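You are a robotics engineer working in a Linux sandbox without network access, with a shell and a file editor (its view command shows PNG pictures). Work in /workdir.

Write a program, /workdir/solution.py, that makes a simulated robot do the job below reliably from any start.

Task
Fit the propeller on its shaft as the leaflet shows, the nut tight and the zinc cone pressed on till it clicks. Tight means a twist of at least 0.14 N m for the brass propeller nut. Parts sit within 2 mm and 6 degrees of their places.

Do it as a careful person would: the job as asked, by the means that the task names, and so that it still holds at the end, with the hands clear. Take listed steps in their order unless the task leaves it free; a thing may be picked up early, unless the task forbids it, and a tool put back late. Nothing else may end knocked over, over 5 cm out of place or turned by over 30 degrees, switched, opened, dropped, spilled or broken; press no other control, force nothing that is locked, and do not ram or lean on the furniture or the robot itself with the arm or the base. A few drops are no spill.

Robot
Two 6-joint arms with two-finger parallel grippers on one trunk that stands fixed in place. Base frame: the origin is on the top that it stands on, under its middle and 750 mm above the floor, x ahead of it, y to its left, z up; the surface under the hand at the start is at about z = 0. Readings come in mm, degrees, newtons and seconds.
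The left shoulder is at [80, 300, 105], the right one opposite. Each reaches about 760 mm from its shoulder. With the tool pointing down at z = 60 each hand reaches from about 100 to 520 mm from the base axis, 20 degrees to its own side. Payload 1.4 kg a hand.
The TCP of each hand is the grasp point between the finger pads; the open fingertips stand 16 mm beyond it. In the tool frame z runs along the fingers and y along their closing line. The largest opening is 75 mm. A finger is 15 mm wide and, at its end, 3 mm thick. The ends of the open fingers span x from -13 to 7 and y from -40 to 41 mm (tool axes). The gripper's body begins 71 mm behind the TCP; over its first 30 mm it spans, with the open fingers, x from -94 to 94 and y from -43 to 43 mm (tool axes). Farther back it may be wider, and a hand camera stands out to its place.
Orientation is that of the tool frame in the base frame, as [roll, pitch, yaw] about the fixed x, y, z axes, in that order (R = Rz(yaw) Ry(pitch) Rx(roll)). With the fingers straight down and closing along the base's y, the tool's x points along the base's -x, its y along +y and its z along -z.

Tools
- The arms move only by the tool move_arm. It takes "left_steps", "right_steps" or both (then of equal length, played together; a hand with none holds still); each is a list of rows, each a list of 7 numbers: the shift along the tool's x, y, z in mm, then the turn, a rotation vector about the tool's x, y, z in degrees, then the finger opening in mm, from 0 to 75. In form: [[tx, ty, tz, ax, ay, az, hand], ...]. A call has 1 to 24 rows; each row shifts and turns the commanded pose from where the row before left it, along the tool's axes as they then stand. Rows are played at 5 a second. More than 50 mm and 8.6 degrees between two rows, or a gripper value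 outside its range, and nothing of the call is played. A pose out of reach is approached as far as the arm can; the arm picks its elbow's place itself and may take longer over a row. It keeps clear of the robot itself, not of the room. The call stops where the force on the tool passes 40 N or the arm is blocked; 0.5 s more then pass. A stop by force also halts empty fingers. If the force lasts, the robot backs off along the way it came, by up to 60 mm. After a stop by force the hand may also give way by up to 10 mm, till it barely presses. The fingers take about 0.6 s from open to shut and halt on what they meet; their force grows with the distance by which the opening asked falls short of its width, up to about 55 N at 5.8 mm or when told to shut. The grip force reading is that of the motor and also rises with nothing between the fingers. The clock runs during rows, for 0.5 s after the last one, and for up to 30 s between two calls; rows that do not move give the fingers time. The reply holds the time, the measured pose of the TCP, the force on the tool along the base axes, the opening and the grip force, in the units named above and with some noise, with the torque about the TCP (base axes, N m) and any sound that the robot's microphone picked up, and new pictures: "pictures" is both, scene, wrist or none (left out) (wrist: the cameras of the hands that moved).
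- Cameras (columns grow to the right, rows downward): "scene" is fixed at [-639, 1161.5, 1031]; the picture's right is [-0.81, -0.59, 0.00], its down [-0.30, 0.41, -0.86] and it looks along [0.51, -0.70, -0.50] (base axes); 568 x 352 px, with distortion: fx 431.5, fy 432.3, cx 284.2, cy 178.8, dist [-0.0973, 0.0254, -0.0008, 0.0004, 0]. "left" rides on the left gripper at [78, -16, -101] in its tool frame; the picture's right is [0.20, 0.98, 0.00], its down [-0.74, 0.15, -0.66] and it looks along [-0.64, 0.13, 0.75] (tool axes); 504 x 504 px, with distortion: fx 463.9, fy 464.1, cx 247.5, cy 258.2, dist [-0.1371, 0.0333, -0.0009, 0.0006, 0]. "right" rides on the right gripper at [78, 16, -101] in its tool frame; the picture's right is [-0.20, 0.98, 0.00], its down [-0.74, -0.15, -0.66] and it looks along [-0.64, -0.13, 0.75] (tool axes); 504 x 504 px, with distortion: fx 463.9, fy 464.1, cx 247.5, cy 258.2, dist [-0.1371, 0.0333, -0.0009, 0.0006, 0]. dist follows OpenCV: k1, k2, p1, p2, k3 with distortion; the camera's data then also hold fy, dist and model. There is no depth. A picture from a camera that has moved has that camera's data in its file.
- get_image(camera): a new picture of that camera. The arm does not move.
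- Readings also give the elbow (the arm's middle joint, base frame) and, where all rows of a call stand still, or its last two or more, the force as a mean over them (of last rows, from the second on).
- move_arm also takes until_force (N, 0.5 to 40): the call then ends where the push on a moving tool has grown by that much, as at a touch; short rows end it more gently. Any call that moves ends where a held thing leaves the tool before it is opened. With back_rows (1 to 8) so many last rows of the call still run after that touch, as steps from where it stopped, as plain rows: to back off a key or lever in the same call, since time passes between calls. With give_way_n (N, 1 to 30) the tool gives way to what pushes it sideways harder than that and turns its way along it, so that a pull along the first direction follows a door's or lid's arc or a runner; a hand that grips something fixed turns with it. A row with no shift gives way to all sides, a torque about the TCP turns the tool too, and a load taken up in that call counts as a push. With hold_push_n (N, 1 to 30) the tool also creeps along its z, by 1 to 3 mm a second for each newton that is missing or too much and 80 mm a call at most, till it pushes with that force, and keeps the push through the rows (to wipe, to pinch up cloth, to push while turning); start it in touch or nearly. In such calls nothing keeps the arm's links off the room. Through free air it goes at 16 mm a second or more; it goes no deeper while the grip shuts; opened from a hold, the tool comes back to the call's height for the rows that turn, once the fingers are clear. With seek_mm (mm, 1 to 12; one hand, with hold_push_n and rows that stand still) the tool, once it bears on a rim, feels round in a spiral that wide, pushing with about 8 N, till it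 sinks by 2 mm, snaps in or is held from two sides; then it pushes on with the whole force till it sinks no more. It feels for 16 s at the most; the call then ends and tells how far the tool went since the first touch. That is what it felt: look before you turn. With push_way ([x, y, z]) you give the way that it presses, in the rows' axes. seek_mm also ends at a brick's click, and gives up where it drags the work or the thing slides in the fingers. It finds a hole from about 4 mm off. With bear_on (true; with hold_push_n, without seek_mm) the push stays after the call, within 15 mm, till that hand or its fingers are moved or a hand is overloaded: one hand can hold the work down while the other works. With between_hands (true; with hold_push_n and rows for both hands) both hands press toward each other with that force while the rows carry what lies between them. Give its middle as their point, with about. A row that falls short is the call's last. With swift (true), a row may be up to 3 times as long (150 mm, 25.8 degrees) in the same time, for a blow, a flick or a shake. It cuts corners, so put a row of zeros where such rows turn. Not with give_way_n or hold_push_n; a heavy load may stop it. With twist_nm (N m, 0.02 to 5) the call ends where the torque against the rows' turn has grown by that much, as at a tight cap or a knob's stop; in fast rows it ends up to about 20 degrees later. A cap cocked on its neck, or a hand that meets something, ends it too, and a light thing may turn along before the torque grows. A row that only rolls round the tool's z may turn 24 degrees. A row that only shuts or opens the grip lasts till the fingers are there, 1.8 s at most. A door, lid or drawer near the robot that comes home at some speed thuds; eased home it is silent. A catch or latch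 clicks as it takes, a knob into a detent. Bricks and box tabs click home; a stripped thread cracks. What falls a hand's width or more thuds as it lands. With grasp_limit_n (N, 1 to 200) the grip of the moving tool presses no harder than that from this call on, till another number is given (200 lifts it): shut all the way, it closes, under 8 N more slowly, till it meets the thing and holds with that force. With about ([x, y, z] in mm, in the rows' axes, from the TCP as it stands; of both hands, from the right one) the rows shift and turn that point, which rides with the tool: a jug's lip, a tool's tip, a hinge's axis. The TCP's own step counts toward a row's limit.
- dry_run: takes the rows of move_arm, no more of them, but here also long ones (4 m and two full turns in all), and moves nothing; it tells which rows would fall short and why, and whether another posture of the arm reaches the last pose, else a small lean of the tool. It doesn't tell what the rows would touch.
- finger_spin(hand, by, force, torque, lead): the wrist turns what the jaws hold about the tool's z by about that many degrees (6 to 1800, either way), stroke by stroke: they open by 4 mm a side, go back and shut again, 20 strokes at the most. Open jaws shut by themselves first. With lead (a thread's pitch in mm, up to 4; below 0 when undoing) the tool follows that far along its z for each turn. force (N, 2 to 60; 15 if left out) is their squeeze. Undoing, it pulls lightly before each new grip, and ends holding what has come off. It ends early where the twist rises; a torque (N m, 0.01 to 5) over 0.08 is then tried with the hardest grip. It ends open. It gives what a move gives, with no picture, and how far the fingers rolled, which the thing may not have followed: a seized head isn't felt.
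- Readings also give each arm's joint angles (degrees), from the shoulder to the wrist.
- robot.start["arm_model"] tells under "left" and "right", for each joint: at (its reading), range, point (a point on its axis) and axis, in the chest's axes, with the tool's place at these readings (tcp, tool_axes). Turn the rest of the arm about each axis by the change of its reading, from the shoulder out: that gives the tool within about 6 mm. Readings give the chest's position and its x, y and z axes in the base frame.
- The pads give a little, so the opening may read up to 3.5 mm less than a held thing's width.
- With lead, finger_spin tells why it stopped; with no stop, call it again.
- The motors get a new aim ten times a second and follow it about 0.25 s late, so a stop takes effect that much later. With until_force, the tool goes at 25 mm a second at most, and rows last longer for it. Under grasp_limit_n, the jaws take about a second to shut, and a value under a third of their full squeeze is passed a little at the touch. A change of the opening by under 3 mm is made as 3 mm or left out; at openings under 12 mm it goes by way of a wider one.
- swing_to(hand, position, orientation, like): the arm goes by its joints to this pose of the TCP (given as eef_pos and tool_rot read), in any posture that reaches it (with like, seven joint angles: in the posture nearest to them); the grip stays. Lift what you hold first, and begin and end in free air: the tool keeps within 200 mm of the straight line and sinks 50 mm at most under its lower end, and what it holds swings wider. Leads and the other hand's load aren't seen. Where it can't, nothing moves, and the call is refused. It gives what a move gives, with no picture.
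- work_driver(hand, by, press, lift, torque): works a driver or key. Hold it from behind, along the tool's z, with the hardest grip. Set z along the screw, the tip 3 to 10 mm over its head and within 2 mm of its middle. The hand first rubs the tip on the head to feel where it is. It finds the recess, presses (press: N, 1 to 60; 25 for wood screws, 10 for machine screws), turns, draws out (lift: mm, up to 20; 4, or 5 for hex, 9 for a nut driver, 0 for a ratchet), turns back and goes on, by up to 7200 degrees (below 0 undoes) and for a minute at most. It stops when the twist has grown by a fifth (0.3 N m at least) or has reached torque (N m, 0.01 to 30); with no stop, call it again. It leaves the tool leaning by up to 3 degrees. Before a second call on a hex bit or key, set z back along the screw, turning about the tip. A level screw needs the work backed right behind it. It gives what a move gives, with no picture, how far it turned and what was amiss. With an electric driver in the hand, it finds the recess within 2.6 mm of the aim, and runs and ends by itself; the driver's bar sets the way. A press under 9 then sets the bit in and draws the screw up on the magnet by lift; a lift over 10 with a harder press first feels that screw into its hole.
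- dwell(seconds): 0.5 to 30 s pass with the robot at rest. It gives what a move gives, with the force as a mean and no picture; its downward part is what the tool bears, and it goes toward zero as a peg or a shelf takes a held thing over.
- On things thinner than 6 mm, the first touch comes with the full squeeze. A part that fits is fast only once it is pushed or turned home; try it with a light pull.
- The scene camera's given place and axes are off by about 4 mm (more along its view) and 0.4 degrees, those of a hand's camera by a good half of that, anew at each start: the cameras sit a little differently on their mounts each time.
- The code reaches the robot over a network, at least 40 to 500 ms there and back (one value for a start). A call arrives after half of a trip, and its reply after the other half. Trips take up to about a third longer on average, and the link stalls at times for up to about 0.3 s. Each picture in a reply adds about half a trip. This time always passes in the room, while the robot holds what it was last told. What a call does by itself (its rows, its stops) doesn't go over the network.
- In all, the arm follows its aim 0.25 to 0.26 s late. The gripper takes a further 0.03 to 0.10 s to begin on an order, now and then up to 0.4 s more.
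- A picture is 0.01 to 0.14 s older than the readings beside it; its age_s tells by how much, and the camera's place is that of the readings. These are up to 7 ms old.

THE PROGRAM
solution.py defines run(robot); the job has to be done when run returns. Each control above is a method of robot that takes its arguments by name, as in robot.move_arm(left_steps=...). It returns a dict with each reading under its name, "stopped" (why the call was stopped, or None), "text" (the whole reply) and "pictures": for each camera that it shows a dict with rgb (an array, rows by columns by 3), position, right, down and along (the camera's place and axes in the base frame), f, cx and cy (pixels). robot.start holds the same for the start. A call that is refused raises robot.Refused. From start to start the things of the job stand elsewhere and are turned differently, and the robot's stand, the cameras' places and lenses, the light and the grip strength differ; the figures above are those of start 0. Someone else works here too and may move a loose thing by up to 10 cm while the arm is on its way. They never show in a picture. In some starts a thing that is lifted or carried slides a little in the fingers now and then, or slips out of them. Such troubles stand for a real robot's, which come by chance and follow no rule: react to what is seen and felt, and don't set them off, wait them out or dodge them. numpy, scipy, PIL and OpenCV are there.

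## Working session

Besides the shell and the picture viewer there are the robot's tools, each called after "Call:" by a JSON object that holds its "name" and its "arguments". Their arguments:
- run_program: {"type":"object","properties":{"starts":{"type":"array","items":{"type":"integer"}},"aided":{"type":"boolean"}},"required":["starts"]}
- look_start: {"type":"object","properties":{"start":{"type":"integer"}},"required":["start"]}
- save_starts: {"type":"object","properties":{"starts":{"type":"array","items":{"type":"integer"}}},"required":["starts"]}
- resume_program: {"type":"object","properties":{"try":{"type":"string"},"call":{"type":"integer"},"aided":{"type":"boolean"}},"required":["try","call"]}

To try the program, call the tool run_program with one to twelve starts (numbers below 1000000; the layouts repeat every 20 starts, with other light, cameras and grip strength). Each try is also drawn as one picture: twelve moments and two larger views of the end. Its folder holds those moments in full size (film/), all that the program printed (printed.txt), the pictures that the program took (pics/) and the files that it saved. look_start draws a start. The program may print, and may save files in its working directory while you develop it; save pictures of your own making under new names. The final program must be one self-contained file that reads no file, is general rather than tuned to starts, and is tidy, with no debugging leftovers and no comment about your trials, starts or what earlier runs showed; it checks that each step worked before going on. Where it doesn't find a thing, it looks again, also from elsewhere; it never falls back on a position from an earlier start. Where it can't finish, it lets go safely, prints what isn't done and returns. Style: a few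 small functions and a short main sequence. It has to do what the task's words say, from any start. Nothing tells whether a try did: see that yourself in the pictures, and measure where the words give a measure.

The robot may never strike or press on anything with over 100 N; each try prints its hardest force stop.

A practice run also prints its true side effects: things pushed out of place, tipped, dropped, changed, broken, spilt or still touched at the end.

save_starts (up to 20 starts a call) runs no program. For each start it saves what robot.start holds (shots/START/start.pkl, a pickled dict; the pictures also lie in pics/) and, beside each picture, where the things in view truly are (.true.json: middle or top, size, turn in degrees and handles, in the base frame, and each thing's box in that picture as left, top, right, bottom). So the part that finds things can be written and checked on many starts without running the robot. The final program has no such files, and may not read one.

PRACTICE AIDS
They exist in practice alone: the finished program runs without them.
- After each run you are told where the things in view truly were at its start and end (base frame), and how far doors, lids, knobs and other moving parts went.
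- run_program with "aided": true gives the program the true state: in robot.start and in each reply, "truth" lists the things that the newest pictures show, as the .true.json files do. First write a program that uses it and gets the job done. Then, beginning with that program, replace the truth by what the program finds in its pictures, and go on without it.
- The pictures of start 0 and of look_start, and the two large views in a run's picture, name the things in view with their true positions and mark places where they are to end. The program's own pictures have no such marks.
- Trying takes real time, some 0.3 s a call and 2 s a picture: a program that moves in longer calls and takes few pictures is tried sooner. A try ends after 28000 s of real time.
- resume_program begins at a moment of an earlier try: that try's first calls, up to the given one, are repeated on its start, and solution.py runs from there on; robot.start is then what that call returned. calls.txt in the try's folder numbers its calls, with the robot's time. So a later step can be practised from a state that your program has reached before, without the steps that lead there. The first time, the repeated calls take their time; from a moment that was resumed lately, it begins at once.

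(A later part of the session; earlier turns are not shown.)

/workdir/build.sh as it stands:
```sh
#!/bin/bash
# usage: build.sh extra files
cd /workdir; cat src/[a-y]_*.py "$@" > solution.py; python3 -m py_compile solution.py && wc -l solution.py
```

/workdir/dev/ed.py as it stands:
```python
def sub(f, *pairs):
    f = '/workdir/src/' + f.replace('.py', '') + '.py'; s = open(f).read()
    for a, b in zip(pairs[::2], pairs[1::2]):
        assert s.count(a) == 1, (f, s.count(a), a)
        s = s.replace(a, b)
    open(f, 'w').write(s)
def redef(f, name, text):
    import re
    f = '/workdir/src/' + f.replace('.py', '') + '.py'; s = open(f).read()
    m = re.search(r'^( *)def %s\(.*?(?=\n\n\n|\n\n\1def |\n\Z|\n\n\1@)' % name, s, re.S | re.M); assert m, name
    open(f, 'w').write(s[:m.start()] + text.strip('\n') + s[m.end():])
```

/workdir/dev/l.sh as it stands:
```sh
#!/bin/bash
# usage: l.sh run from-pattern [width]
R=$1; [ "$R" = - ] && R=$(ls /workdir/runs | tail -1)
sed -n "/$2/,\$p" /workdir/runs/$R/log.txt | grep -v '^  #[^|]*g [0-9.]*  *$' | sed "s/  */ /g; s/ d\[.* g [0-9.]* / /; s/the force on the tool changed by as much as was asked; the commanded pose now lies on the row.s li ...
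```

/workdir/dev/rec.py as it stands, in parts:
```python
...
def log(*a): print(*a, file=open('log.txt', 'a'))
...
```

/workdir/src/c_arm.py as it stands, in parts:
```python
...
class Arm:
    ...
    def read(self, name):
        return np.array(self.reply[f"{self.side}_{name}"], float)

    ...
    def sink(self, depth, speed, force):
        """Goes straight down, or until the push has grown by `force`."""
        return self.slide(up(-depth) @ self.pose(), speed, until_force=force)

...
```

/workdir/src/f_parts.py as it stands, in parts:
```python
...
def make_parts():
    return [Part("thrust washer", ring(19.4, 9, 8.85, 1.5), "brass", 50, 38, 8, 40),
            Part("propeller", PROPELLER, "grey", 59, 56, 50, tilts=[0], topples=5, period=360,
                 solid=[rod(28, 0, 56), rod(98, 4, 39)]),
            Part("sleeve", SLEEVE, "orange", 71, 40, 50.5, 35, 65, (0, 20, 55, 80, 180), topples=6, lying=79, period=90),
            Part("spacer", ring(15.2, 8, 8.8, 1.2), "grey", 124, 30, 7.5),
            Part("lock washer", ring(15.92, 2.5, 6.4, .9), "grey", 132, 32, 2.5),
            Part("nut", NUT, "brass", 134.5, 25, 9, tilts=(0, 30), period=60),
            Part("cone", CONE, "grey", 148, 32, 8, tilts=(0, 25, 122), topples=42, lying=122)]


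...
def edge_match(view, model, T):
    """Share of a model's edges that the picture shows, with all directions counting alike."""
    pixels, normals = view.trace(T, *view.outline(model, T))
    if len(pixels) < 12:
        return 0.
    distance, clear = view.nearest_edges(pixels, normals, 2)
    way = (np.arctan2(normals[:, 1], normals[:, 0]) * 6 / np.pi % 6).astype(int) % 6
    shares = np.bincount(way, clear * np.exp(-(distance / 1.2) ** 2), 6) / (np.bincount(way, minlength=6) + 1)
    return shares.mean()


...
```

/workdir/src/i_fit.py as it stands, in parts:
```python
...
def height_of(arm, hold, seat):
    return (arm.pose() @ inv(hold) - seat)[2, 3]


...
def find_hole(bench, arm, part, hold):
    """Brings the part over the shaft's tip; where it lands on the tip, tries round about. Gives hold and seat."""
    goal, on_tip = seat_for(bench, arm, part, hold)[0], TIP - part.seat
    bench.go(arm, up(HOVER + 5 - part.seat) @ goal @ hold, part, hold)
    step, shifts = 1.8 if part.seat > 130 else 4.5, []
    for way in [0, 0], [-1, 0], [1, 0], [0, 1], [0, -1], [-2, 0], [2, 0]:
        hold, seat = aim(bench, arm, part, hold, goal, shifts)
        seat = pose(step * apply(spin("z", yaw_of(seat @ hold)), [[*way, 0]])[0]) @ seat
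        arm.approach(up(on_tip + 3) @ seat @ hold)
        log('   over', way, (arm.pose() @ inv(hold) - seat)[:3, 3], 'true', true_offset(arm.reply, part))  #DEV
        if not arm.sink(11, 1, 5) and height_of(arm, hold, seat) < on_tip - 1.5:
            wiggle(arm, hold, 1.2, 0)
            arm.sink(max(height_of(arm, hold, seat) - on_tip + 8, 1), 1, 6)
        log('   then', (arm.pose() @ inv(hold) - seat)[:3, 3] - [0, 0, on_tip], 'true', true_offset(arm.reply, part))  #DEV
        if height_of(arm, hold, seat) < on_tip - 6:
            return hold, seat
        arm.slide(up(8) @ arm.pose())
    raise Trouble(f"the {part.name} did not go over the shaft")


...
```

Call:
{"name": "run_program", "arguments": {"starts": [6,17,8,13,16], "aided": true}}

```text
start 6: the program ran to its end; ended at 953 s after 500 calls; force stops 0; side effects: none; picture: runs/025_start6/film.png
truly, at the start (base frame, mm): propeller shaft stand middle [168.0, 109.0, 80.0], turned 173.0 degrees; white propeller middle [269.0, 366.0, 37.0], turned -90.0 degrees; orange drive sleeve middle [394.0, 24.0, 16.0], turned 54.0 degrees; steel spacer middle [287.0, -65.0, 13.0], turned -4.0 degrees; dark lock washer middle [235.0, -55.0, 18.0], turned -90.0 degrees; brass propeller nut middle [145.0, -94.0, 15.0], turned 81.0 degrees; zinc nose cone middle [329.0, -243.0, 25.0], turned 98.0 degrees; propeller board middle [265.0, 375.0, 11.0], turned -90.0 degrees; propeller leaflet middle [535.0, 125.0, 133.0], turned -90.0 degrees; hardware board middle [265.0, -125.0, 11.0], turned -90.0 degrees; spark plug tester middle [395.0, -650.0, 68.0], turned -90.0 degrees
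truly, at the end (base frame, mm): propeller shaft stand middle [168.0, 109.0, 80.0], turned 173.0 degrees; white propeller middle [158.0, 113.0, 87.0], turned -171.0 degrees; orange drive sleeve middle [168.0, 108.0, 97.0], turned -82.0 degrees; steel spacer middle [168.0, 109.0, 128.0], turned 26.0 degrees; dark lock washer middle [168.0, 109.0, 133.0], turned -78.0 degrees; brass propeller nut middle [168.0, 109.0, 140.0], turned -118.0 degrees; zinc nose cone middle [168.0, 109.0, 164.0], turned 152.0 degrees; propeller board middle [264.0, 375.0, 11.0], turned -90.0 degrees; used spark plug middle [210.0, -545.0, 45.0], turned -180.0 degrees; spark plug block middle [174.0, -545.0, 15.0], turned -180.0 degrees; hardware board middle [265.0, -124.0, 11.0], turned -90.0 degrees; spark plug tester test key middle [334.0, -672.0, 50.0], slid to -0.0 (shut 0.0, open 2.0); spark plug tester middle [395.0, -650.0, 68.0], turned -90.0 degrees; propeller leaflet middle [535.0, 125.0, 133.0], turned -90.0 degrees
truly, parts that move: plug tester hood turns from 0 (shut) to 100 (open) degrees: -0 at the start, -0 to -0 on the way, -0 at the end; spark plug tester test key slides from 0 (shut) to 2 (open) mm: -0 at the start, -0 to -0 on the way, -0 at the end

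start 17: the program ran to its end; ended at 875 s after 531 calls; force stops 0; side effects: none; picture: runs/025_start17/film.png
truly, at the start (base frame, mm): propeller shaft stand middle [168.0, -78.0, 80.0], turned -91.0 degrees; brass thrust washer middle [398.0, -358.0, 13.0], turned 89.0 degrees; white propeller middle [269.0, 166.0, 37.0], turned -90.0 degrees; orange drive sleeve middle [269.0, -415.0, 36.0], turned 63.0 degrees; steel spacer middle [386.0, -169.0, 4.0], turned -27.0 degrees; dark lock washer middle [235.0, -255.0, 18.0], turned -90.0 degrees; brass propeller nut middle [266.0, -337.0, 15.0], turned -105.0 degrees; zinc nose cone middle [151.0, -266.0, 25.0], turned -168.0 degrees; hardware board middle [265.0, -325.0, 11.0], turned -90.0 degrees; propeller board middle [265.0, 175.0, 11.0], turned -90.0 degrees; propeller leaflet middle [535.0, -75.0, 133.0], turned -90.0 degrees
truly, at the end (base frame, mm): propeller shaft stand middle [168.0, -78.0, 80.0], turned -91.0 degrees; white propeller middle [157.0, -79.0, 87.0], turned -141.0 degrees; orange drive sleeve middle [168.0, -78.0, 97.0], turned 128.0 degrees; steel spacer middle [168.0, -78.0, 128.0], turned 8.0 degrees; dark lock washer middle [168.0, -77.0, 133.0], turned -92.0 degrees; brass propeller nut middle [168.0, -78.0, 140.0], turned 106.0 degrees; zinc nose cone middle [168.0, -78.0, 164.0], turned 167.0 degrees; hardware board middle [265.0, -324.0, 11.0], turned -90.0 degrees; propeller board middle [264.0, 176.0, 11.0], turned -90.0 degrees; propeller leaflet middle [535.0, -75.0, 133.0], turned -90.0 degrees

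start 8: the program ran to its end; ended at 700 s after 406 calls; force stops 0; side effects: none; picture: runs/025_start8/film.png
truly, at the start (base frame, mm): propeller shaft stand middle [319.0, 45.0, 80.0], turned -10.0 degrees; brass thrust washer middle [358.0, -126.0, 14.0], turned -143.0 degrees; white propeller middle [319.0, 266.0, 37.0], turned -90.0 degrees; orange drive sleeve middle [482.0, -380.0, 18.0], turned -163.0 degrees; steel spacer middle [331.0, -218.0, 13.0], turned -164.0 degrees; dark lock washer middle [285.0, -155.0, 18.0], turned -90.0 degrees; brass propeller nut middle [208.0, -158.0, 15.0], turned 120.0 degrees; zinc nose cone middle [456.0, -136.0, 21.0], turned -122.0 degrees; propeller board middle [315.0, 275.0, 11.0], turned -90.0 degrees; hardware board middle [315.0, -225.0, 11.0], turned -90.0 degrees; propeller leaflet middle [585.0, 25.0, 133.0], turned -90.0 degrees; used spark plug middle [224.0, -645.0, 45.0], turned -180.0 degrees; spark plug block middle [224.0, -645.0, 15.0], turned -180.0 degrees
truly, at the end (base frame, mm): propeller shaft stand middle [319.0, 45.0, 80.0], turned -10.0 degrees; white propeller middle [309.0, 42.0, 87.0], turned -130.0 degrees; orange drive sleeve middle [320.0, 45.0, 97.0], turned -130.0 degrees; steel spacer middle [319.0, 45.0, 128.0], turned -127.0 degrees; dark lock washer middle [319.0, 45.0, 133.0], turned -75.0 degrees; brass propeller nut middle [319.0, 45.0, 140.0], turned -79.0 degrees; zinc nose cone middle [319.0, 45.0, 164.0], turned -85.0 degrees; propeller board middle [315.0, 275.0, 11.0], turned -90.0 degrees; hardware board middle [315.0, -225.0, 11.0], turned -90.0 degrees; spark plug block middle [224.0, -645.0, 15.0], turned -180.0 degrees
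truly, parts that move: plug tester hood turns from 0 (shut) to 100 (open) degrees: -0 at the start, -0 to -0 on the way, -0 at the end
thrust washer: the thrust washer is not where it was

start 13: the program ran to its end; ended at 766 s after 396 calls; force stops 0; side effects: none; picture: runs/025_start13/film.png
truly, at the start (base frame, mm): propeller shaft stand middle [256.0, 79.0, 80.0], turned 27.0 degrees; brass thrust washer middle [433.0, -131.0, 14.0], turned 150.0 degrees; white propeller middle [319.0, 316.0, 37.0], turned -90.0 degrees; orange drive sleeve middle [434.0, -20.0, 16.0], turned 95.0 degrees; steel spacer middle [424.0, -294.0, 13.0], turned 107.0 degrees; dark lock washer middle [285.0, -105.0, 18.0], turned -90.0 degrees; brass propeller nut middle [176.0, -125.0, 11.0], turned -137.0 degrees; zinc nose cone middle [299.0, -306.0, 21.0], turned -170.0 degrees; propeller board middle [315.0, 325.0, 11.0], turned -90.0 degrees; hardware board middle [315.0, -175.0, 11.0], turned -90.0 degrees; propeller leaflet middle [583.0, 107.0, 133.0], turned -89.0 degrees; plug tester hood middle [468.0, -700.0, 127.0], turned to -0.0 degrees (shut 0.0, open 100.0); spark plug tester middle [445.0, -700.0, 68.0], turned -90.0 degrees; spark plug tester test key middle [384.0, -722.0, 50.0], slid to -0.0 (shut 0.0, open 2.0)
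truly, at the end (base frame, mm): propeller shaft stand middle [256.0, 79.0, 80.0], turned 27.0 degrees; white propeller middle [246.0, 80.0, 87.0], turned -150.0 degrees; orange drive sleeve middle [256.0, 79.0, 97.0], turned 30.0 degrees; steel spacer middle [257.0, 79.0, 128.0], turned 168.0 degrees; dark lock washer middle [255.0, 79.0, 133.0], turned -74.0 degrees; brass propeller nut middle [256.0, 79.0, 140.0], turned -135.0 degrees; zinc nose cone middle [256.0, 79.0, 164.0], turned -53.0 degrees; propeller board middle [314.0, 325.0, 11.0], turned -90.0 degrees; hardware board middle [315.0, -175.0, 11.0], turned -90.0 degrees; spark plug block middle [224.0, -595.0, 15.0], turned -180.0 degrees; spark plug tester test key middle [384.0, -722.0, 50.0], slid to -0.0 (shut 0.0, open 2.0); spark plug tester middle [445.0, -700.0, 68.0], turned -90.0 degrees; propeller leaflet middle [583.0, 107.0, 133.0], turned -89.0 degrees
truly, parts that move: plug tester hood turns from 0 (shut) to 100 (open) degrees: -0 at the start, -0 to -0 on the way, -0 at the end; spark plug tester test key slides from 0 (shut) to 2 (open) mm: -0 at the start, -0 to -0 on the way, -0 at the end

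start 16: the program ran to its end; ended at 886 s after 531 calls; force stops 0; side effects: none; picture: runs/025_start16/film.png
truly, at the start (base frame, mm): propeller shaft stand middle [303.0, 79.0, 80.0], turned 111.0 degrees; brass thrust washer middle [437.0, -228.0, 14.0], turned 12.0 degrees; white propeller middle [380.0, 318.0, 37.0], turned -90.0 degrees; orange drive sleeve middle [348.0, -335.0, 16.0], turned -89.0 degrees; steel spacer middle [437.0, -285.0, 13.0], turned 43.0 degrees; dark lock washer middle [285.0, -105.0, 18.0], turned -90.0 degrees; brass propeller nut middle [452.0, -75.0, 12.0], turned 154.0 degrees; zinc nose cone middle [328.0, -248.0, 25.0], turned -170.0 degrees; propeller board middle [315.0, 325.0, 11.0], turned -90.0 degrees; hardware board middle [315.0, -175.0, 11.0], turned -90.0 degrees; propeller leaflet middle [587.0, 102.0, 133.0], turned -89.0 degrees
truly, at the end (base frame, mm): propeller shaft stand middle [303.0, 79.0, 80.0], turned 111.0 degrees; brass thrust washer middle [303.0, 80.0, 54.0], turned 71.0 degrees; white propeller middle [293.0, 77.0, 87.0], turned -133.0 degrees; orange drive sleeve middle [303.0, 79.0, 97.0], turned 46.0 degrees; steel spacer middle [303.0, 80.0, 128.0], turned 111.0 degrees; dark lock washer middle [303.0, 80.0, 133.0], turned -78.0 degrees; brass propeller nut middle [303.0, 79.0, 140.0], turned -133.0 degrees; zinc nose cone middle [303.0, 79.0, 164.0], turned -114.0 degrees; propeller board middle [315.0, 325.0, 11.0], turned -90.0 degrees; hardware board middle [315.0, -175.0, 11.0], turned -90.0 degrees; used spark plug middle [260.0, -595.0, 45.0], turned -180.0 degrees; spark plug block middle [224.0, -595.0, 15.0], turned -180.0 degrees; spark plug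 tester middle [445.0, -700.0, 68.0], turned -90.0 degrees; propeller leaflet middle [587.0, 102.0, 133.0], turned -89.0 degrees
truly, parts that move: plug tester hood turns from 0 (shut) to 100 (open) degrees: -0 at the start, -0 to -0 on the way, -0 at the end
spacer: stopped in row 6 (right hand): the held thing left the tool; the commanded pose is now the measured one
nut: the nut is not where it was
nut: the nut is not where it was
nut: the nut is not where it was
nut: the nut is not where it was
nut: stopped in row 7 (right hand): the held thing left the tool; the commanded pose is now the measured one
```

```bash
cd /workdir; python3 dev/stat.py 025; dev/l.sh 025_start16 '== spacer' 150 | grep -v "^ in hand\|^ shaft\|^ aim" | head -90
```

```text
025_start13 DONE picks 1121111 overs 1111111 lowers 2231110 strokes 22 ['26', '4'] notflats 0 trouble 0 slips 0 thud 0
025_start16 DONE picks 1112131 overs 1151111 lowers 2161210 strokes 22 ['23', '10'] notflats 0 trouble 6 slips 2 thud 2
025_start17 DONE picks 1111111 overs 1111111 lowers 4111110 strokes 42 ['46', '5'] notflats 0 trouble 0 slips 0 thud 0
025_start6 DONE picks 1121111 overs 1111112 lowers 2121110 strokes 42 ['27', '5'] notflats 0 trouble 0 slips 0 thud 0
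025_start8 DONE picks 1111112 overs 1121111 lowers 2111110 strokes 22 ['33', '5'] notflats 0 trouble 1 slips 0 thud 0
thrust washer 10 true-est fwd/side/z [ 0.7 -0.2 -0.7] sd [1.1 0.6 0.3]
sleeve 20 true-est fwd/side/z [ 4.2  0.8 -0.8] sd [1.9 0.8 0.5]
spacer 10 true-est fwd/side/z [ 0.1 -0.1 -0.4] sd [1.2 0.3 1. ]
lock washer 10 true-est fwd/side/z [ 0.2  0.1 -0.7] sd [0.8 0.4 0.7]
nut 10 true-est fwd/side/z [ 0.7  0.3 -0.8] sd [0.5 0.5 0.5]
cone 12 true-est fwd/side/z [ 0.6  0.3 -1.7] sd [0.7 0.6 0.8]
thrust washer 5 on-shaft height error, score [-3.1  0.7] min [-3.6  0.7] max [-2.9  0.8]
propeller 5 on-shaft height error, score [-1.5  0.7] min [-2.1  0.6] max [-0.8  0.7]
sleeve 5 on-shaft height error, score [-0.1  0.6] min [-0.5  0.6] max [0.2 0.7]
spacer 5 on-shaft height error, score [0.5 0.6] min [-0.3  0.6] max [1.  0.6]
lock washer 5 on-shaft height error, score [1.1 0.7] min [0.6 0.6] max [1.5 0.7]
nut 53 on-shaft height error, score [0.7 0.7] min [-0.5  0.5] max [1.7 0.7]
cone 5 on-shaft height error, score [1.4 0.7] min [1.3 0.7] max [1.5 0.8]
== spacer
 track spacer [ 433.8 -286.1 6.3] tilt 2 score 0.62
 plan spacer seat_for 243 cost 2.1 ('pitch 30', array([0., 0., 0.]), array([ 5. , 12.4, 116.5, 25.3, 15.1, 35.8]))
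 track spacer [ 434.1 -286.3 7.8] tilt 1 score 0.60
 track spacer [ 433.8 -285.2 8.3] tilt 1 score 0.56
 at grasp, miss [0.5 0.9 0.4]
 #198 t333.3 r n17 heard: thud|STOP 6: the held thing left the tool; the commanded pose is now the measured one
!! TROUBLE STOP 6: the held thing left the tool; the commanded pose is now the measured one
 track nut [445.7 -76.8 8.1] tilt 30 score 0.72
 found spacer [ 446.9 -187.2 7.3] tilt 27 score 0.49
 track spacer [ 447.1 -187. 5.5] tilt 27 score 0.57
 examine spacer [ 447.1 -184.7 5.4] tilt 26 score 0.55 [(0.54, 27), (0.54, 26), (0.54, 26)] true [([452.0, -185.0, 10.0], 25)]
 plan spacer seat_for 102 cost 2.2 ('pitch 35', array([0., 0., 0.]), array([14.3, 34.1, 82.9, 53.4, -0.4, 17. ]))
 track spacer [ 445. -185.2 7. ] tilt 27 score 0.54
 track spacer [ 444.6 -184.6 7.3] tilt 27 score 0.49
 at grasp, miss [ 0.5 -0.1 -1. ]
 over [0, 0] [-0.2 -0.1 38.2] true [ 0. 1. 161.] tilt 1 yaw 117.0
 then [ 0.2 -0.7 -7.8] true [ 0. 0. 151.] tilt 1 yaw 117.0
 #226 t377.0 r n12 STOP 12: FORCE
 height 2.2 of -0.3 true [ 2. 1. 126.] tilt 1 yaw 117.0
 on shaft spacer [ 0. -0.3 0.3 0.3 0.3 2.1] score 0.56 true [ 1. 0. 124.] tilt 0 yaw 116.0
== lock washer
 track lock washer [ 278.1 -107.8 17.8] tilt 2 score 0.69
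 track nut [447.4 -75.1 9. ] tilt 30 score 0.32
 plan lock washer seat_for 315 cost 2.2 ('pitch 30', array([0., 0., 0.]), array([ 40. , -9.3, 137.7, 20.3, -2.7, 1.9]))
 track lock washer [ 275.7 -107.6 19.1] tilt 1 score 0.63
 track lock washer [ 275. -106.8 18.3] tilt 1 score 0.60
 at grasp, miss [-0.6 0.6 0.9]
 over [0, 0] [-0. 0.2 32.3] true [ 0. 1. 163.8] tilt 1 yaw -75.0
 then [-0.9 0.3 -9.9] true [ 0. 1. 149.8] tilt 1 yaw -75.0
 #253 t413.1 r n8 STOP 8: FORCE
 height 5.6 of -0.4 true [ 0. 1. 137.8] tilt 1 yaw -75.0
 #255 t418.4 r n1 STOP 1: FORCE
 height 0.6 of -0.4 true [ 0. 1. 132.8] tilt 1 yaw -75.0
 on shaft lock washer [-0.8 0.4 0.8 -0. -0.4 0.8] score 0.68 true [ 0. 1. 131.8] tilt 0 yaw -75.0
== nut
 found nut [444.3 -74.9 10.6] tilt 30 score 0.66
 track nut [446. -75.7 8. ] tilt 30 score 0.73
 examine nut [447.2 -76. 8.1] tilt 30 score 0.75 [(0.75, 30), (0.75, 30), (0.75, 30)] true [([452.0, -75.0, 12.0], 29)]
 plan nut seat_for 0 cost inf 
 plan nut seat_for 0 cost inf 
 plan nut rest_for 10 cost 4.9 ('pitch 60', array([0., 0., 0.]), array([ 20.7, 23.2, 106.2, 15.7, -23.1, 1.8]))
 track nut [444.4 -74.9 7.9] tilt 29 score 0.60
 track nut [443.1 -74. 8.6] tilt 29 score 0.26
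!! TROUBLE the nut is not where it was
 found nut [446.2 -75.6 8. ] tilt 29 score 0.66
 track nut [444.7 -74. 8.7] tilt 30 score 0.73
 examine nut [447. -75.9 7.6] tilt 30 score 0.75 [(0.75, 30), (0.75, 30), (0.75, 30)] true [([452.0, -75.0, 12.0], 29)]
 plan nut seat_for 0 cost inf 
 plan nut seat_for 0 cost inf 
 plan nut rest_for 11 cost 4.9 ('pitch 60', array([0., 0., 0.]), array([ 20.7, 23.2, 106.3, 15.5, -23.2, 1.8]))
 track nut [443.9 -73.7 8.1] tilt 29 score 0.59
 track nut [442.7 -74.2 8.4] tilt 29 score 0.26
!! TROUBLE the nut is not where it was
 found nut [444.2 -74.2 10. ] tilt 30 score 0.68
 track nut [444.9 -75.2 9.3] tilt 30 score 0.74
 examine nut [447. -76.2 8.2] tilt 30 score 0.76 [(0.76, 30), (0.76, 30), (0.75, 30)] true [([452.0, -75.0, 12.0], 29)]
 plan nut seat_for 0 cost inf 
 plan nut seat_for 0 cost inf 
 plan nut rest_for 11 cost 4.9 ('pitch 60', array([0., 0., 0.]), array([ 20.6, 23.2, 106.3, 15.6, -23.3, 1.8]))
 track nut [444.3 -75. 7.7] tilt 29 score 0.64
 track nut [443.3 -74.5 8.4] tilt 29 score 0.25
!! TROUBLE the nut is not where it was
 found nut [443.9 -74.1 10.2] tilt 30 score 0.69
 track nut [445.3 -75.8 8.7] tilt 30 score 0.74
 examine nut [446.9 -75.8 7.8] tilt 30 score 0.76 [(0.76, 30), (0.76, 30), (0.76, 30)] true [([452.0, -75.0, 12.0], 29)]
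 plan nut seat_for 0 cost inf 
 plan nut seat_for 0 cost inf 
 plan nut rest_for 11 cost 4.9 ('pitch 60', array([0., 0., 0.]), array([ 20.7, 23.2, 106.2, 15.6, -23.2, 1.8]))
 track nut [444.7 -74.9 7.7] tilt 29 score 0.64
 track nut [443.3 -74.1 8.3] tilt 29 score 0.27
!! TROUBLE the nut is not where it was
 found nut [443.3 -74.4 11.4] tilt 30 score 0.66
 track nut [445.2 -75. 8.6] tilt 30 score 0.73
 examine nut [447.2 -75.9 7.8] tilt 30 score 0.75 [(0.75, 30), (0.75, 30), (0.75, 30)] true [([452.0, -75.0, 12.0], 29)]
 plan nut seat_for 0 cost inf 
 plan nut seat_for 0 cost inf 
 plan nut rest_for 10 cost 4.9 ('pitch 60', array([0., 0., 0.]), array([ 20.6, 23.2, 106.4, 15.4, -23.4, 1.8]))
 track nut [444.5 -74.4 7.6] tilt 30 score 0.61
 track nut [443.2 -73.3 8.4] tilt 28 score 0.32
 at grasp, miss [ 0.2 0.4 -0. ]
 put down nut [ 326.6 -167.6 18.2] tilt 15
 track nut [ 334.8 -166.4 12.5] tilt 1 score 0.71
 track cone [ 324.2 -252.5 22.5] tilt 2 score 0.78
 plan nut seat_for 54 cost 1.3 ('pitch 30', array([0., 0., 0.]), array([ 24.5, -5.5, 135.3, 18.9, -2.8, 1.7]))
 track nut [ 333.8 -165.2 12.7] tilt 0 score 0.80
 track nut [ 333. -164. 13.] tilt 0 score 0.77
 at grasp, miss [-0.2 0.4 -0.6]
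 #347 t546.9 r n12 heard: thud|STOP 7: the held thing left the tool; the commanded pose is now the measured one
!! TROUBLE STOP 7: the held thing left the tool; the commanded pose is now the measured one
```

```bash
cd /workdir && for r in 16 13 6 8; do echo "--- $r"; dev/l.sh 025_start$r '== sleeve' 130 | sed '/== spacer/,$d' | grep "plan.*pitch\|aim\|over\|then\|height\|in hand\|shaft" | head -22; done
```

```text
--- 16
 plan sleeve seat_for 32 cost 4.4 ('pitch 60', array([0., 0., 0.]), array([-32.2, 14.9, 115.4, 51.3, -23. , 55.1]))
 in hand sleeve [ 0.4 -0.3 -1.4 -0.7 -1. 0.2] score 0.40
 in hand sleeve [ 1.3 0.3 -4.4 1.8 -5.1 0.2] score 0.36
 aim sleeve [ -0.2 -0.3 175.5] yaw 59 true [ 0. 4. 174.4] tilt 2 yaw 49.0
 in hand sleeve [-0. -0.6 0.3 1.2 0.3 1.2] score 0.40
 aim sleeve [ 2. 1.6 173.3] yaw 60 true [ 3. 8. 172.4] tilt 3 yaw 51.0
 over [0, 0] [-0.4 -0.4 93.8] true [ 1. 6. 164.4] tilt 3 yaw 52.0
 then [-0.4 0. -0.7] true [ 2. 6. 158.4] tilt 3 yaw 52.0
 in hand sleeve [ 0.1 0. -0.1 -0.1 0.1 0. ] score 0.47
 aim sleeve [ -0.4 0.3 174.1] yaw 62 true [ 1. 6. 173.4] tilt 3 yaw 52.0
 in hand sleeve [-0. -0. 0.1 0. 0. -0. ] score 0.47
 aim sleeve [ -0.2 0.4 174.2] yaw 62 true [ 2. 6. 173.4] tilt 3 yaw 52.0
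 over [-1, 0] [ 0.7 1.1 95.2] true [ 0. 3. 165.4] tilt 3 yaw 52.0
 then [-0.5 1.6 -5.9] true [ 0. 3. 153.4] tilt 3 yaw 52.0
 in hand sleeve [-0. 0. 0.2 0.1 0.1 -0. ] score 0.41
 aim sleeve [ 0.4 0.2 175.2] yaw 62 true [ 2. 6. 174.4] tilt 3 yaw 52.0
 in hand sleeve [-0. 0. -0.2 -0.1 -0.1 -0. ] score 0.45
 aim sleeve [ -1.1 0.4 174.8] yaw 62 true [ 2. 6. 174.4] tilt 3 yaw 52.0
 over [1, 0] [-0.3 -0.4 92.1] true [ 4. 9. 162.4] tilt 4 yaw 52.0
 then [ 3.4 5.8 -1.6] true [ 8. 15. 158.4] tilt 2 yaw 52.0
 in hand sleeve [ 0. 0. -0. 0.1 -0. -0. ] score 0.44
 aim sleeve [ -0.9 0.2 172. ] yaw 62 true [ 2. 6. 170.4] tilt 3 yaw 52.0
--- 13
 plan sleeve rest_for 54 cost 14.0 ('pitch 95', array([0., 0., 0.]), array([ 38.5, 42.9, 65.4, 57.9, -15.6, -52.2]))
 in hand sleeve [-1.9 0.2 0.5 0.1 -3.2 0.8] score 0.44
 plan sleeve seat_for 86 cost 4.2 ('pitch 40', array([0., 0., 0.]), array([-10.2, 24.7, 111.5, 57.6, -39.5, 47.3]))
 in hand sleeve [ 0.7 -1.9 -0.3 0.6 0.3 2.5] score 0.68
 in hand sleeve [-0.2 -0.1 0.3 -0.2 -0. -0.1] score 0.73
 aim sleeve [ -0.1 0.1 173.3] yaw 42 true [ 1. 3. 172.4] tilt 0 yaw 33.0
 in hand sleeve [ 0. -0. -0. 0.3 0.1 0.1] score 0.71
 aim sleeve [ 0.4 -1.3 174.2] yaw 42 true [ 3. 1. 173.4] tilt 1 yaw 32.0
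 over [0, 0] [-1.3 0.5 91.6] true [ 2. 3. 162.4] tilt 0 yaw 33.0
 then [ -0.5 -0.6 -10. ] true [ 2. 3. 149.4] tilt 0 yaw 33.0
 height 55.2 of -0.5 true [ 1. 2. 125.5] tilt 0 yaw 33.0
 height 9.3 of -0.5 true [ 0. 0. 80.5] tilt 1 yaw 32.0
 height 1.7 of -0.5 true [ 0. 0. 72.5] tilt 1 yaw 32.0
 shaft [ 1.1 -0.4 -0.8] score 0.35
 on shaft sleeve [-0.2 -0.1 0.4 0.4 -0.9 1.1] score 0.62 true [ 0. 0. 71.5] tilt 0 yaw 31.0
--- 6
 plan sleeve rest_for 130 cost 12.5 ('pitch 75', array([0., 0., 0.]), array([-41.6, 20.8, 105. , 34.4, -0. , 91.8]))
 in hand sleeve [-0.9 0.5 -2.2 1.6 -0.3 -1.2] score 0.63
 plan sleeve seat_for 67 cost 4.7 ('pitch 40', array([0., 0., 0.]), array([ 34.7, 23.2, 115.2, 60.7, 32.1, -49.7]))
 in hand sleeve [ 1.4 -0.4 0.1 -0.8 0.3 0.1] score 0.70
 in hand sleeve [-0.3 0. 0.5 0.1 0.1 0. ] score 0.70
 shaft [ 1.5 1.9 -1.8] score 0.68
 aim sleeve [ -2.5 -3.5 176.2] yaw -90 true [ -2. -6. 174.4] tilt 1 yaw -80.0
 in hand sleeve [-0. -0. -0. 0. -0. 0.1] score 0.71
 shaft [ 2.1 2.6 -1.6] score 0.57
 aim sleeve [ 0.3 -0.6 173.4] yaw -90 true [ 0. -3. 172.4] tilt 1 yaw -79.0
 over [0, 0] [-0.9 0.6 91.1] true [ 0. -1. 160.4] tilt 1 yaw -79.0
 then [-0.7 0.6 -9.2] true [ 0. -2. 149.4] tilt 1 yaw -79.0
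 height 9.4 of -0.2 true [ 0. -1. 79.5] tilt 1 yaw -79.0
 height 2.0 of -0.2 true [ 0. -1. 71.5] tilt 1 yaw -79.0
 shaft [ 1.2 1.7 -2.1] score 0.33
 on shaft sleeve [-0.1 0.4 -0. 0.4 -0.5 -4.9] score 0.57 true [ 0. -1. 71.5] tilt 0 yaw -80.0
--- 8
 plan sleeve rest_for 133 cost 10.0 ('pitch 70', array([0., 0., 4.]), array([-27.8, 46. , 70.3, 60.5, -30.6, 33.9]))
 in hand sleeve [ 0.4 0.1 -1.7 1.7 -0.1 0.9] score 0.46
 in hand sleeve [-0.1 -0. 0.3 -0.2 0.3 0. ] score 0.46
 aim sleeve [ 0.7 0.9 173.9] yaw 32 true [ 3. 3. 173.4] tilt 1 yaw -127.0
 in hand sleeve [ 0. -0. -0. 0.2 0.1 -0. ] score 0.46
 aim sleeve [ 0.3 0.4 174.4] yaw 32 true [ 3. 3. 174.4] tilt 1 yaw -127.0
 over [0, 0] [ 0.6 -0.2 91.8] true [ 4. 2. 163.4] tilt 1 yaw -127.0
 then [ 1.2 -0.4 -1.4] true [ 4. 2. 159.4] tilt 1 yaw -127.0
 in hand sleeve [-0. 0. 0.1 -0.2 0.3 0. ] score 0.50
 aim sleeve [ 0. 0.5 173.2] yaw 32 true [ 3. 2. 173.4] tilt 1 yaw -127.0
 in hand sleeve [ 0. -0. -0.1 0.3 -0. -0. ] score 0.50
 aim sleeve [ -0.6 0.4 174.6] yaw 32 true [ 3. 2. 174.4] tilt 1 yaw -127.0
 over [-1, 0] [-0.6 -0.2 90.6] true [ -1. -1. 161.4] tilt 1 yaw -127.0
 then [-0. -0.4 -9.4] true [ -1. 0. 151.4] tilt 1 yaw -127.0
 height 1.0 of -0.4 true [ 1. 0. 72.5] tilt 0 yaw -127.0
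 shaft [-0.4 -0.6 -1. ] score 0.35
 on shaft sleeve [-0.7 0.2 0.5 0.1 -0.5 2.3] score 0.66 true [ 1. 0. 71.5] tilt 0 yaw -128.0
```

```bash
cd /workdir && n=$(grep -B1 "in hand sleeve" runs/025_start16/log.txt | grep -o "^  #[0-9]*" | tr -d ' #' | head -3| tr '\n' ','); k=$(grep -B1 "track nut \[443.1 *-74" runs/025_start16/log.txt | grep -o "^  #[0-9]*" | tr -d ' #' | head -1); python3 dev/see.py 025_start16 $n$((k-2)),$k 500; dev/l.sh 025_start16 '== sleeve' 130 | sed '/== spacer/,$d' | tail -28
```

```text
 then [ 3.4 5.8 -1.6] true [ 8. 15. 158.4] tilt 2 yaw 52.0
 in hand sleeve [ 0. 0. -0. 0.1 -0. -0. ] score 0.44
 aim sleeve [ -0.9 0.2 172. ] yaw 62 true [ 2. 6. 170.4] tilt 3 yaw 52.0
 in hand sleeve [-0. -0. 0.3 0.1 0.1 -0. ] score 0.43
 aim sleeve [ 1.1 0.4 176.1] yaw 62 true [ 3. 6. 175.4] tilt 3 yaw 52.0
 over [0, 1] [ 0.5 -0.1 91.8] true [ -2. 7. 161.4] tilt 3 yaw 52.0
 then [ 3.4 5.7 -0.1] true [ 2. 13. 159.4] tilt 1 yaw 52.0
 in hand sleeve [ 0.1 0. -0.2 -0. 0. -0. ] score 0.42
 aim sleeve [ -0.5 -0. 174.1] yaw 62 true [ 1. 6. 173.4] tilt 3 yaw 52.0
 in hand sleeve [ 0. -0. -0.1 -0. -0.1 0. ] score 0.43
 aim sleeve [ -0.4 -0.3 174.1] yaw 62 true [ 1. 6. 173.4] tilt 4 yaw 52.0
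 over [0, -1] [ 0.2 -0.6 91. ] true [ 6. 4. 161.4] tilt 3 yaw 52.0
 #168 t273.9 r n11 STOP 11: FORCE
 then [ -0.6 -0.4 -10.2] true [ 4. 2. 149.4] tilt 8 yaw 51.0
 #171 t280.6 r n24 STOP 12: FORCE
 height 56.2 of -0.2 true [ 3. 0. 126.5] tilt 8 yaw 51.0
 #173 t285.9 r n23 STOP 3: FORCE
 height 54.8 of -0.2 true [ 2. 1. 125.5] tilt 7 yaw 50.0
 #175 t291.1 r n22 STOP 2: FORCE
 height 53.4 of -0.2 true [ 1. 2. 124.5] tilt 7 yaw 50.0
 #177 t296.3 r n21 STOP 2: FORCE
 height 50.7 of -0.2 true [ 1. 2. 121.5] tilt 6 yaw 50.0
 #179 t301.6 r n20 STOP 3: FORCE
 height 47.3 of -0.2 true [ 1. 2. 117.5] tilt 5 yaw 50.0
 #181 t306.9 r n18 STOP 3: FORCE
 height 43.0 of -0.2 true [ 1. 2. 113.5] tilt 5 yaw 50.0
 shaft [-0.2 -1.6 -0.9] score 0.37
 on shaft sleeve [ 0.2 0.6 0.6 -0.6 -0.1 0.8] score 0.65 true [ 0. 0. 71.5] tilt 0 yaw 48.0
```

View /workdir/pics/m.png

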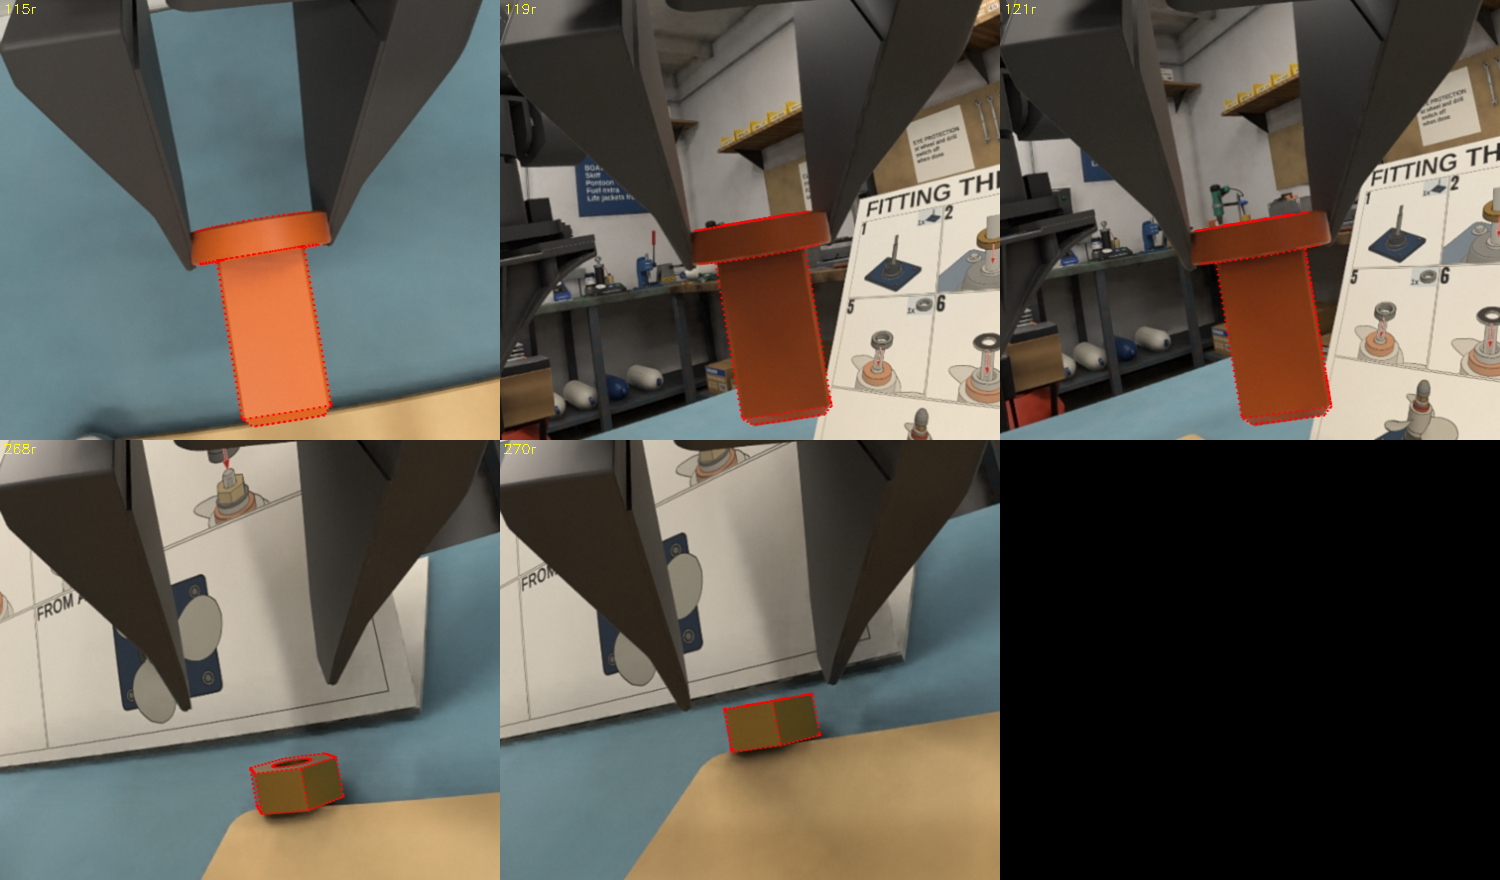

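```bash
cd /workdir && python3 - <<'E'
import re,glob,numpy as np
np.set_printoptions(precision=1,suppress=True)
for f in sorted(glob.glob('runs/02[1-5]*/log.txt')):
    s=open(f).read()
    if '== propeller' not in s: continue
    s=s[s.index('== propeller'):]
    y=re.search(r'aim propeller.*yaw (-?\d+) true',s); o=re.search(r'over \[0, 0\] \[(.*?)\] true \[(.*?)\] tilt (\d+) yaw (\S+)',s); e=re.search(r'on shaft propeller.*true \[(.*?)\] tilt \d+ yaw (\S+)',s)
    if not(y and o and e): continue
    v=lambda t:np.array(t.split(),float)[:2]
    a=np.radians(float(o[4])-float(e[2])); off=np.array([[np.cos(a),-np.sin(a)],[np.sin(a),np.cos(a)]])@v(e[1])
    d=v(o[2])-off-v(o[1]); h=np.radians(float(y[1])); print(f[5:16],'fwd/side',np.array([d@[np.cos(h),np.sin(h)],d@[-np.sin(h),np.cos(h)]]),'tilt',o[3])
E
```

```text
021_start14 fwd/side [0.8 0.2] tilt 0
021_start2/ fwd/side [ 0.7 -1.4] tilt 0
021_start9/ fwd/side [-0.  -0.6] tilt 0
022_start10 fwd/side [ 0.4 -1.3] tilt 0
022_start12 fwd/side [-0.4 -1.1] tilt 0
022_start5/ fwd/side [ 0.4 -3.7] tilt 0
022_start9/ fwd/side [-0.4 -0.9] tilt 0
023_start15 fwd/side [ 0.2 -2.3] tilt 0
023_start17 fwd/side [ 1.2 -1.1] tilt 0
023_start19 fwd/side [ 0.8 -3.2] tilt 0
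023_start3/ fwd/side [ 2.4 -0.6] tilt 0
023_start6/ fwd/side [ 3.1 -3.4] tilt 0
025_start13 fwd/side [ 2.2 -1.9] tilt 0
025_start16 fwd/side [ 1.1 -0. ] tilt 1
025_start17 fwd/side [ 0.7 -1.1] tilt 0
025_start6/ fwd/side [ 0.7 -2.6] tilt 0
025_start8/ fwd/side [ 0.4 -2.4] tilt 0
```

```bash
cd /workdir && python3 - <<'E'
exec(open('/workdir/dev/ed.py').read())
sub('f_parts','50.5, 35, 65, (0','50.5, 35, 55, (0',
'''    shares = np.bincount(way, clear * np.exp(-(distance / 1.2) ** 2), 6) / (np.bincount(way, minlength=6) + 1)
    return shares.mean()''','''    counts = np.bincount(way, minlength=6)
    shares = np.bincount(way, clear * np.exp(-(distance / 1.2) ** 2), 6) / (counts + 1)
    return shares.sum() / max((counts > 1).sum(), 4)''')
sub('i_fit','''        if not arm.sink(11, 1, 5) and height_of(arm, hold, seat) < on_tip - 1.5:
''','''        free = arm.sink(11, 1, 5)
        if 2 < on_tip - height_of(arm, hold, seat) < (6 if free else 9):
''')
E
./build.sh dev/rec.py; dev/l.sh 025_start6 '== cone' 130 | grep "over\|then\|pressed\|on shaft"; dev/l.sh 025_start17 '== thrust' 130 | sed '/== prop/,$d' | grep "over\|then\|height\|on shaft\|STOP"; dev/l.sh 025_start8 '== thrust' 130 | head -12;  dev/l.sh 025_start8 '== cone' 130 | head -22
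```

```text
1504 solution.py
 over [0, 0] [-0.1 0.5 14.2] true [ 1. 1. 158.9] tilt 2 yaw 152.0
 then [-0.7 -0.4 -0.5] true [ 0. 0. 157.9] tilt 2 yaw 152.0
 over [-1, 0] [ 0.2 0.1 14.8] true [ 0. -1. 159.9] tilt 2 yaw 152.0
 then [ 0.1 1.1 -7.5] true [ 0. 0. 149.9] tilt 2 yaw 152.0
 pressed snap [-0.5 -4.4 0.3]
 on shaft cone [ 0.2 -0.1 1.2 -0.2 0.2 2.2] score 0.77 true [ 0. 0. 147.9] tilt 0 yaw 152.0
 over [0, 0] [ -0.1 -0.3 113.1] true [ 1. 2. 161.5] tilt 0 yaw 167.0
 #105 t203.1 r n11 STOP 8: FORCE
 #106 t206.4 r n12 STOP 12: FORCE
 then [ -2.5 -1. -11.5] true [ -1. 2. 147.5] tilt 1 yaw 167.0
 #108 t210.9 r n24 STOP 12: FORCE
 height 76.1 of 10.5 true [ 0. 3. 125.5] tilt 1 yaw 167.0
 #109 t214.6 r n18 STOP 15: FORCE
 #110 t215.7 r n24 STOP 3: FORCE
 height 73.6 of 10.5 true [ 0. 2. 124.5] tilt 1 yaw 167.0
 #111 t219.2 r n18 STOP 14: FORCE
 #112 t220.4 r n24 STOP 3: FORCE
 height 72.8 of 10.5 true [ 0. 1. 123.5] tilt 0 yaw 167.0
 height 11.2 of 10.5 true [ 0. 0. 60.5] tilt 1 yaw 167.0
 on shaft thrust washer [ 0.2 -0.3 -3.1 0.2 -0.3 -0.4] score 0.73 true [ 0. 0. 50.5] tilt 0 yaw 167.0
== thrust washer
 track thrust washer [ 363.8 -129.1 10. ] tilt 1 score 0.76
 track spacer [ 335.7 -222.6 9.7] tilt 3 score 0.67
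 track lock washer [ 287.3 -158.4 21.8] tilt 0 score 0.78
 track cone [ 456.8 -140.3 22.7] tilt 2 score 0.34
 plan thrust washer seat_for 334 cost 2.3 ('pitch 35', array([0., 0., 0.]), array([ 30.6, 0.9, 132.1, 12.6, 1.9, 0.6]))
 track thrust washer [ 368. -135.3 15.6] tilt 3 score 0.04
!! TROUBLE the thrust washer is not where it was
 found thrust washer [ 346.8 -169.8 4.4] tilt 1 score 0.69
 found cone [ 452.3 -144.6 27.5] tilt 19 score 0.35
 track cone [ 452.8 -140.2 27.4] tilt 19 score 0.32
 found cone [ 453.5 -139.7 24.8] tilt 2 score 0.36
== cone
 track cone [ 461.4 -139.6 20. ] tilt 23 score 0.46
 examine cone [ 463. -140. 17.2] tilt 27 score 0.51 [(0.5, 27), (0.5, 26), (0.5, 26)] true [([456.0, -136.0, 21.0], 26)]
 plan cone seat_for 0 cost inf 
 plan cone seat_for 0 cost inf 
 plan cone rest_for 58 cost 4.4 ('pitch 55', array([ 0., 0., -0.]), array([ 22.7, 22.2, 103.9, 26.4, 4.5, 13.2]))
 track cone [ 460.2 -138.3 19.6] tilt 24 score 0.44
 track cone [ 459.8 -137.6 20.1] tilt 23 score 0.36
 at grasp, miss [-0.1 -0.4 -1.4]
 in hand cone [ 0.6 -0. -0.9 -0.1 1.8 0.5] score 0.60
 put down cone [ 339. -237.9 29.8] tilt 21
 #376 t657.0 r n9 STOP 9: FORCE
 track cone [ 335.4 -241.9 22.1] tilt 1 score 0.78
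 plan cone seat_for 351 cost 1.2 ('pitch 30', array([0., 0., 0.]), array([ 12.2, -10.8, 140.4, 20.9, -1.2, -4.2]))
 track cone [ 335.1 -241.2 23.1] tilt 1 score 0.56
 track cone [ 333.7 -240.8 24. ] tilt 1 score 0.46
 at grasp, miss [-0.8 -1. -1.3]
 in hand cone [-0.5 0.6 -1.2 -0.1 -2.1 -0.1] score 0.73
 in hand cone [ 0. -0.1 0.5 -0.3 1.7 -0.3] score 0.74
 shaft [-2. -1.4 -0. ] score 0.52
 aim cone [ 1.2 -0.6 170.5] yaw 50 true [ 2. 0. 168.9] tilt 3 yaw -86.0
 in hand cone [-0.1 -0. 0.2 -0.2 0.3 0.6] score 0.71
```

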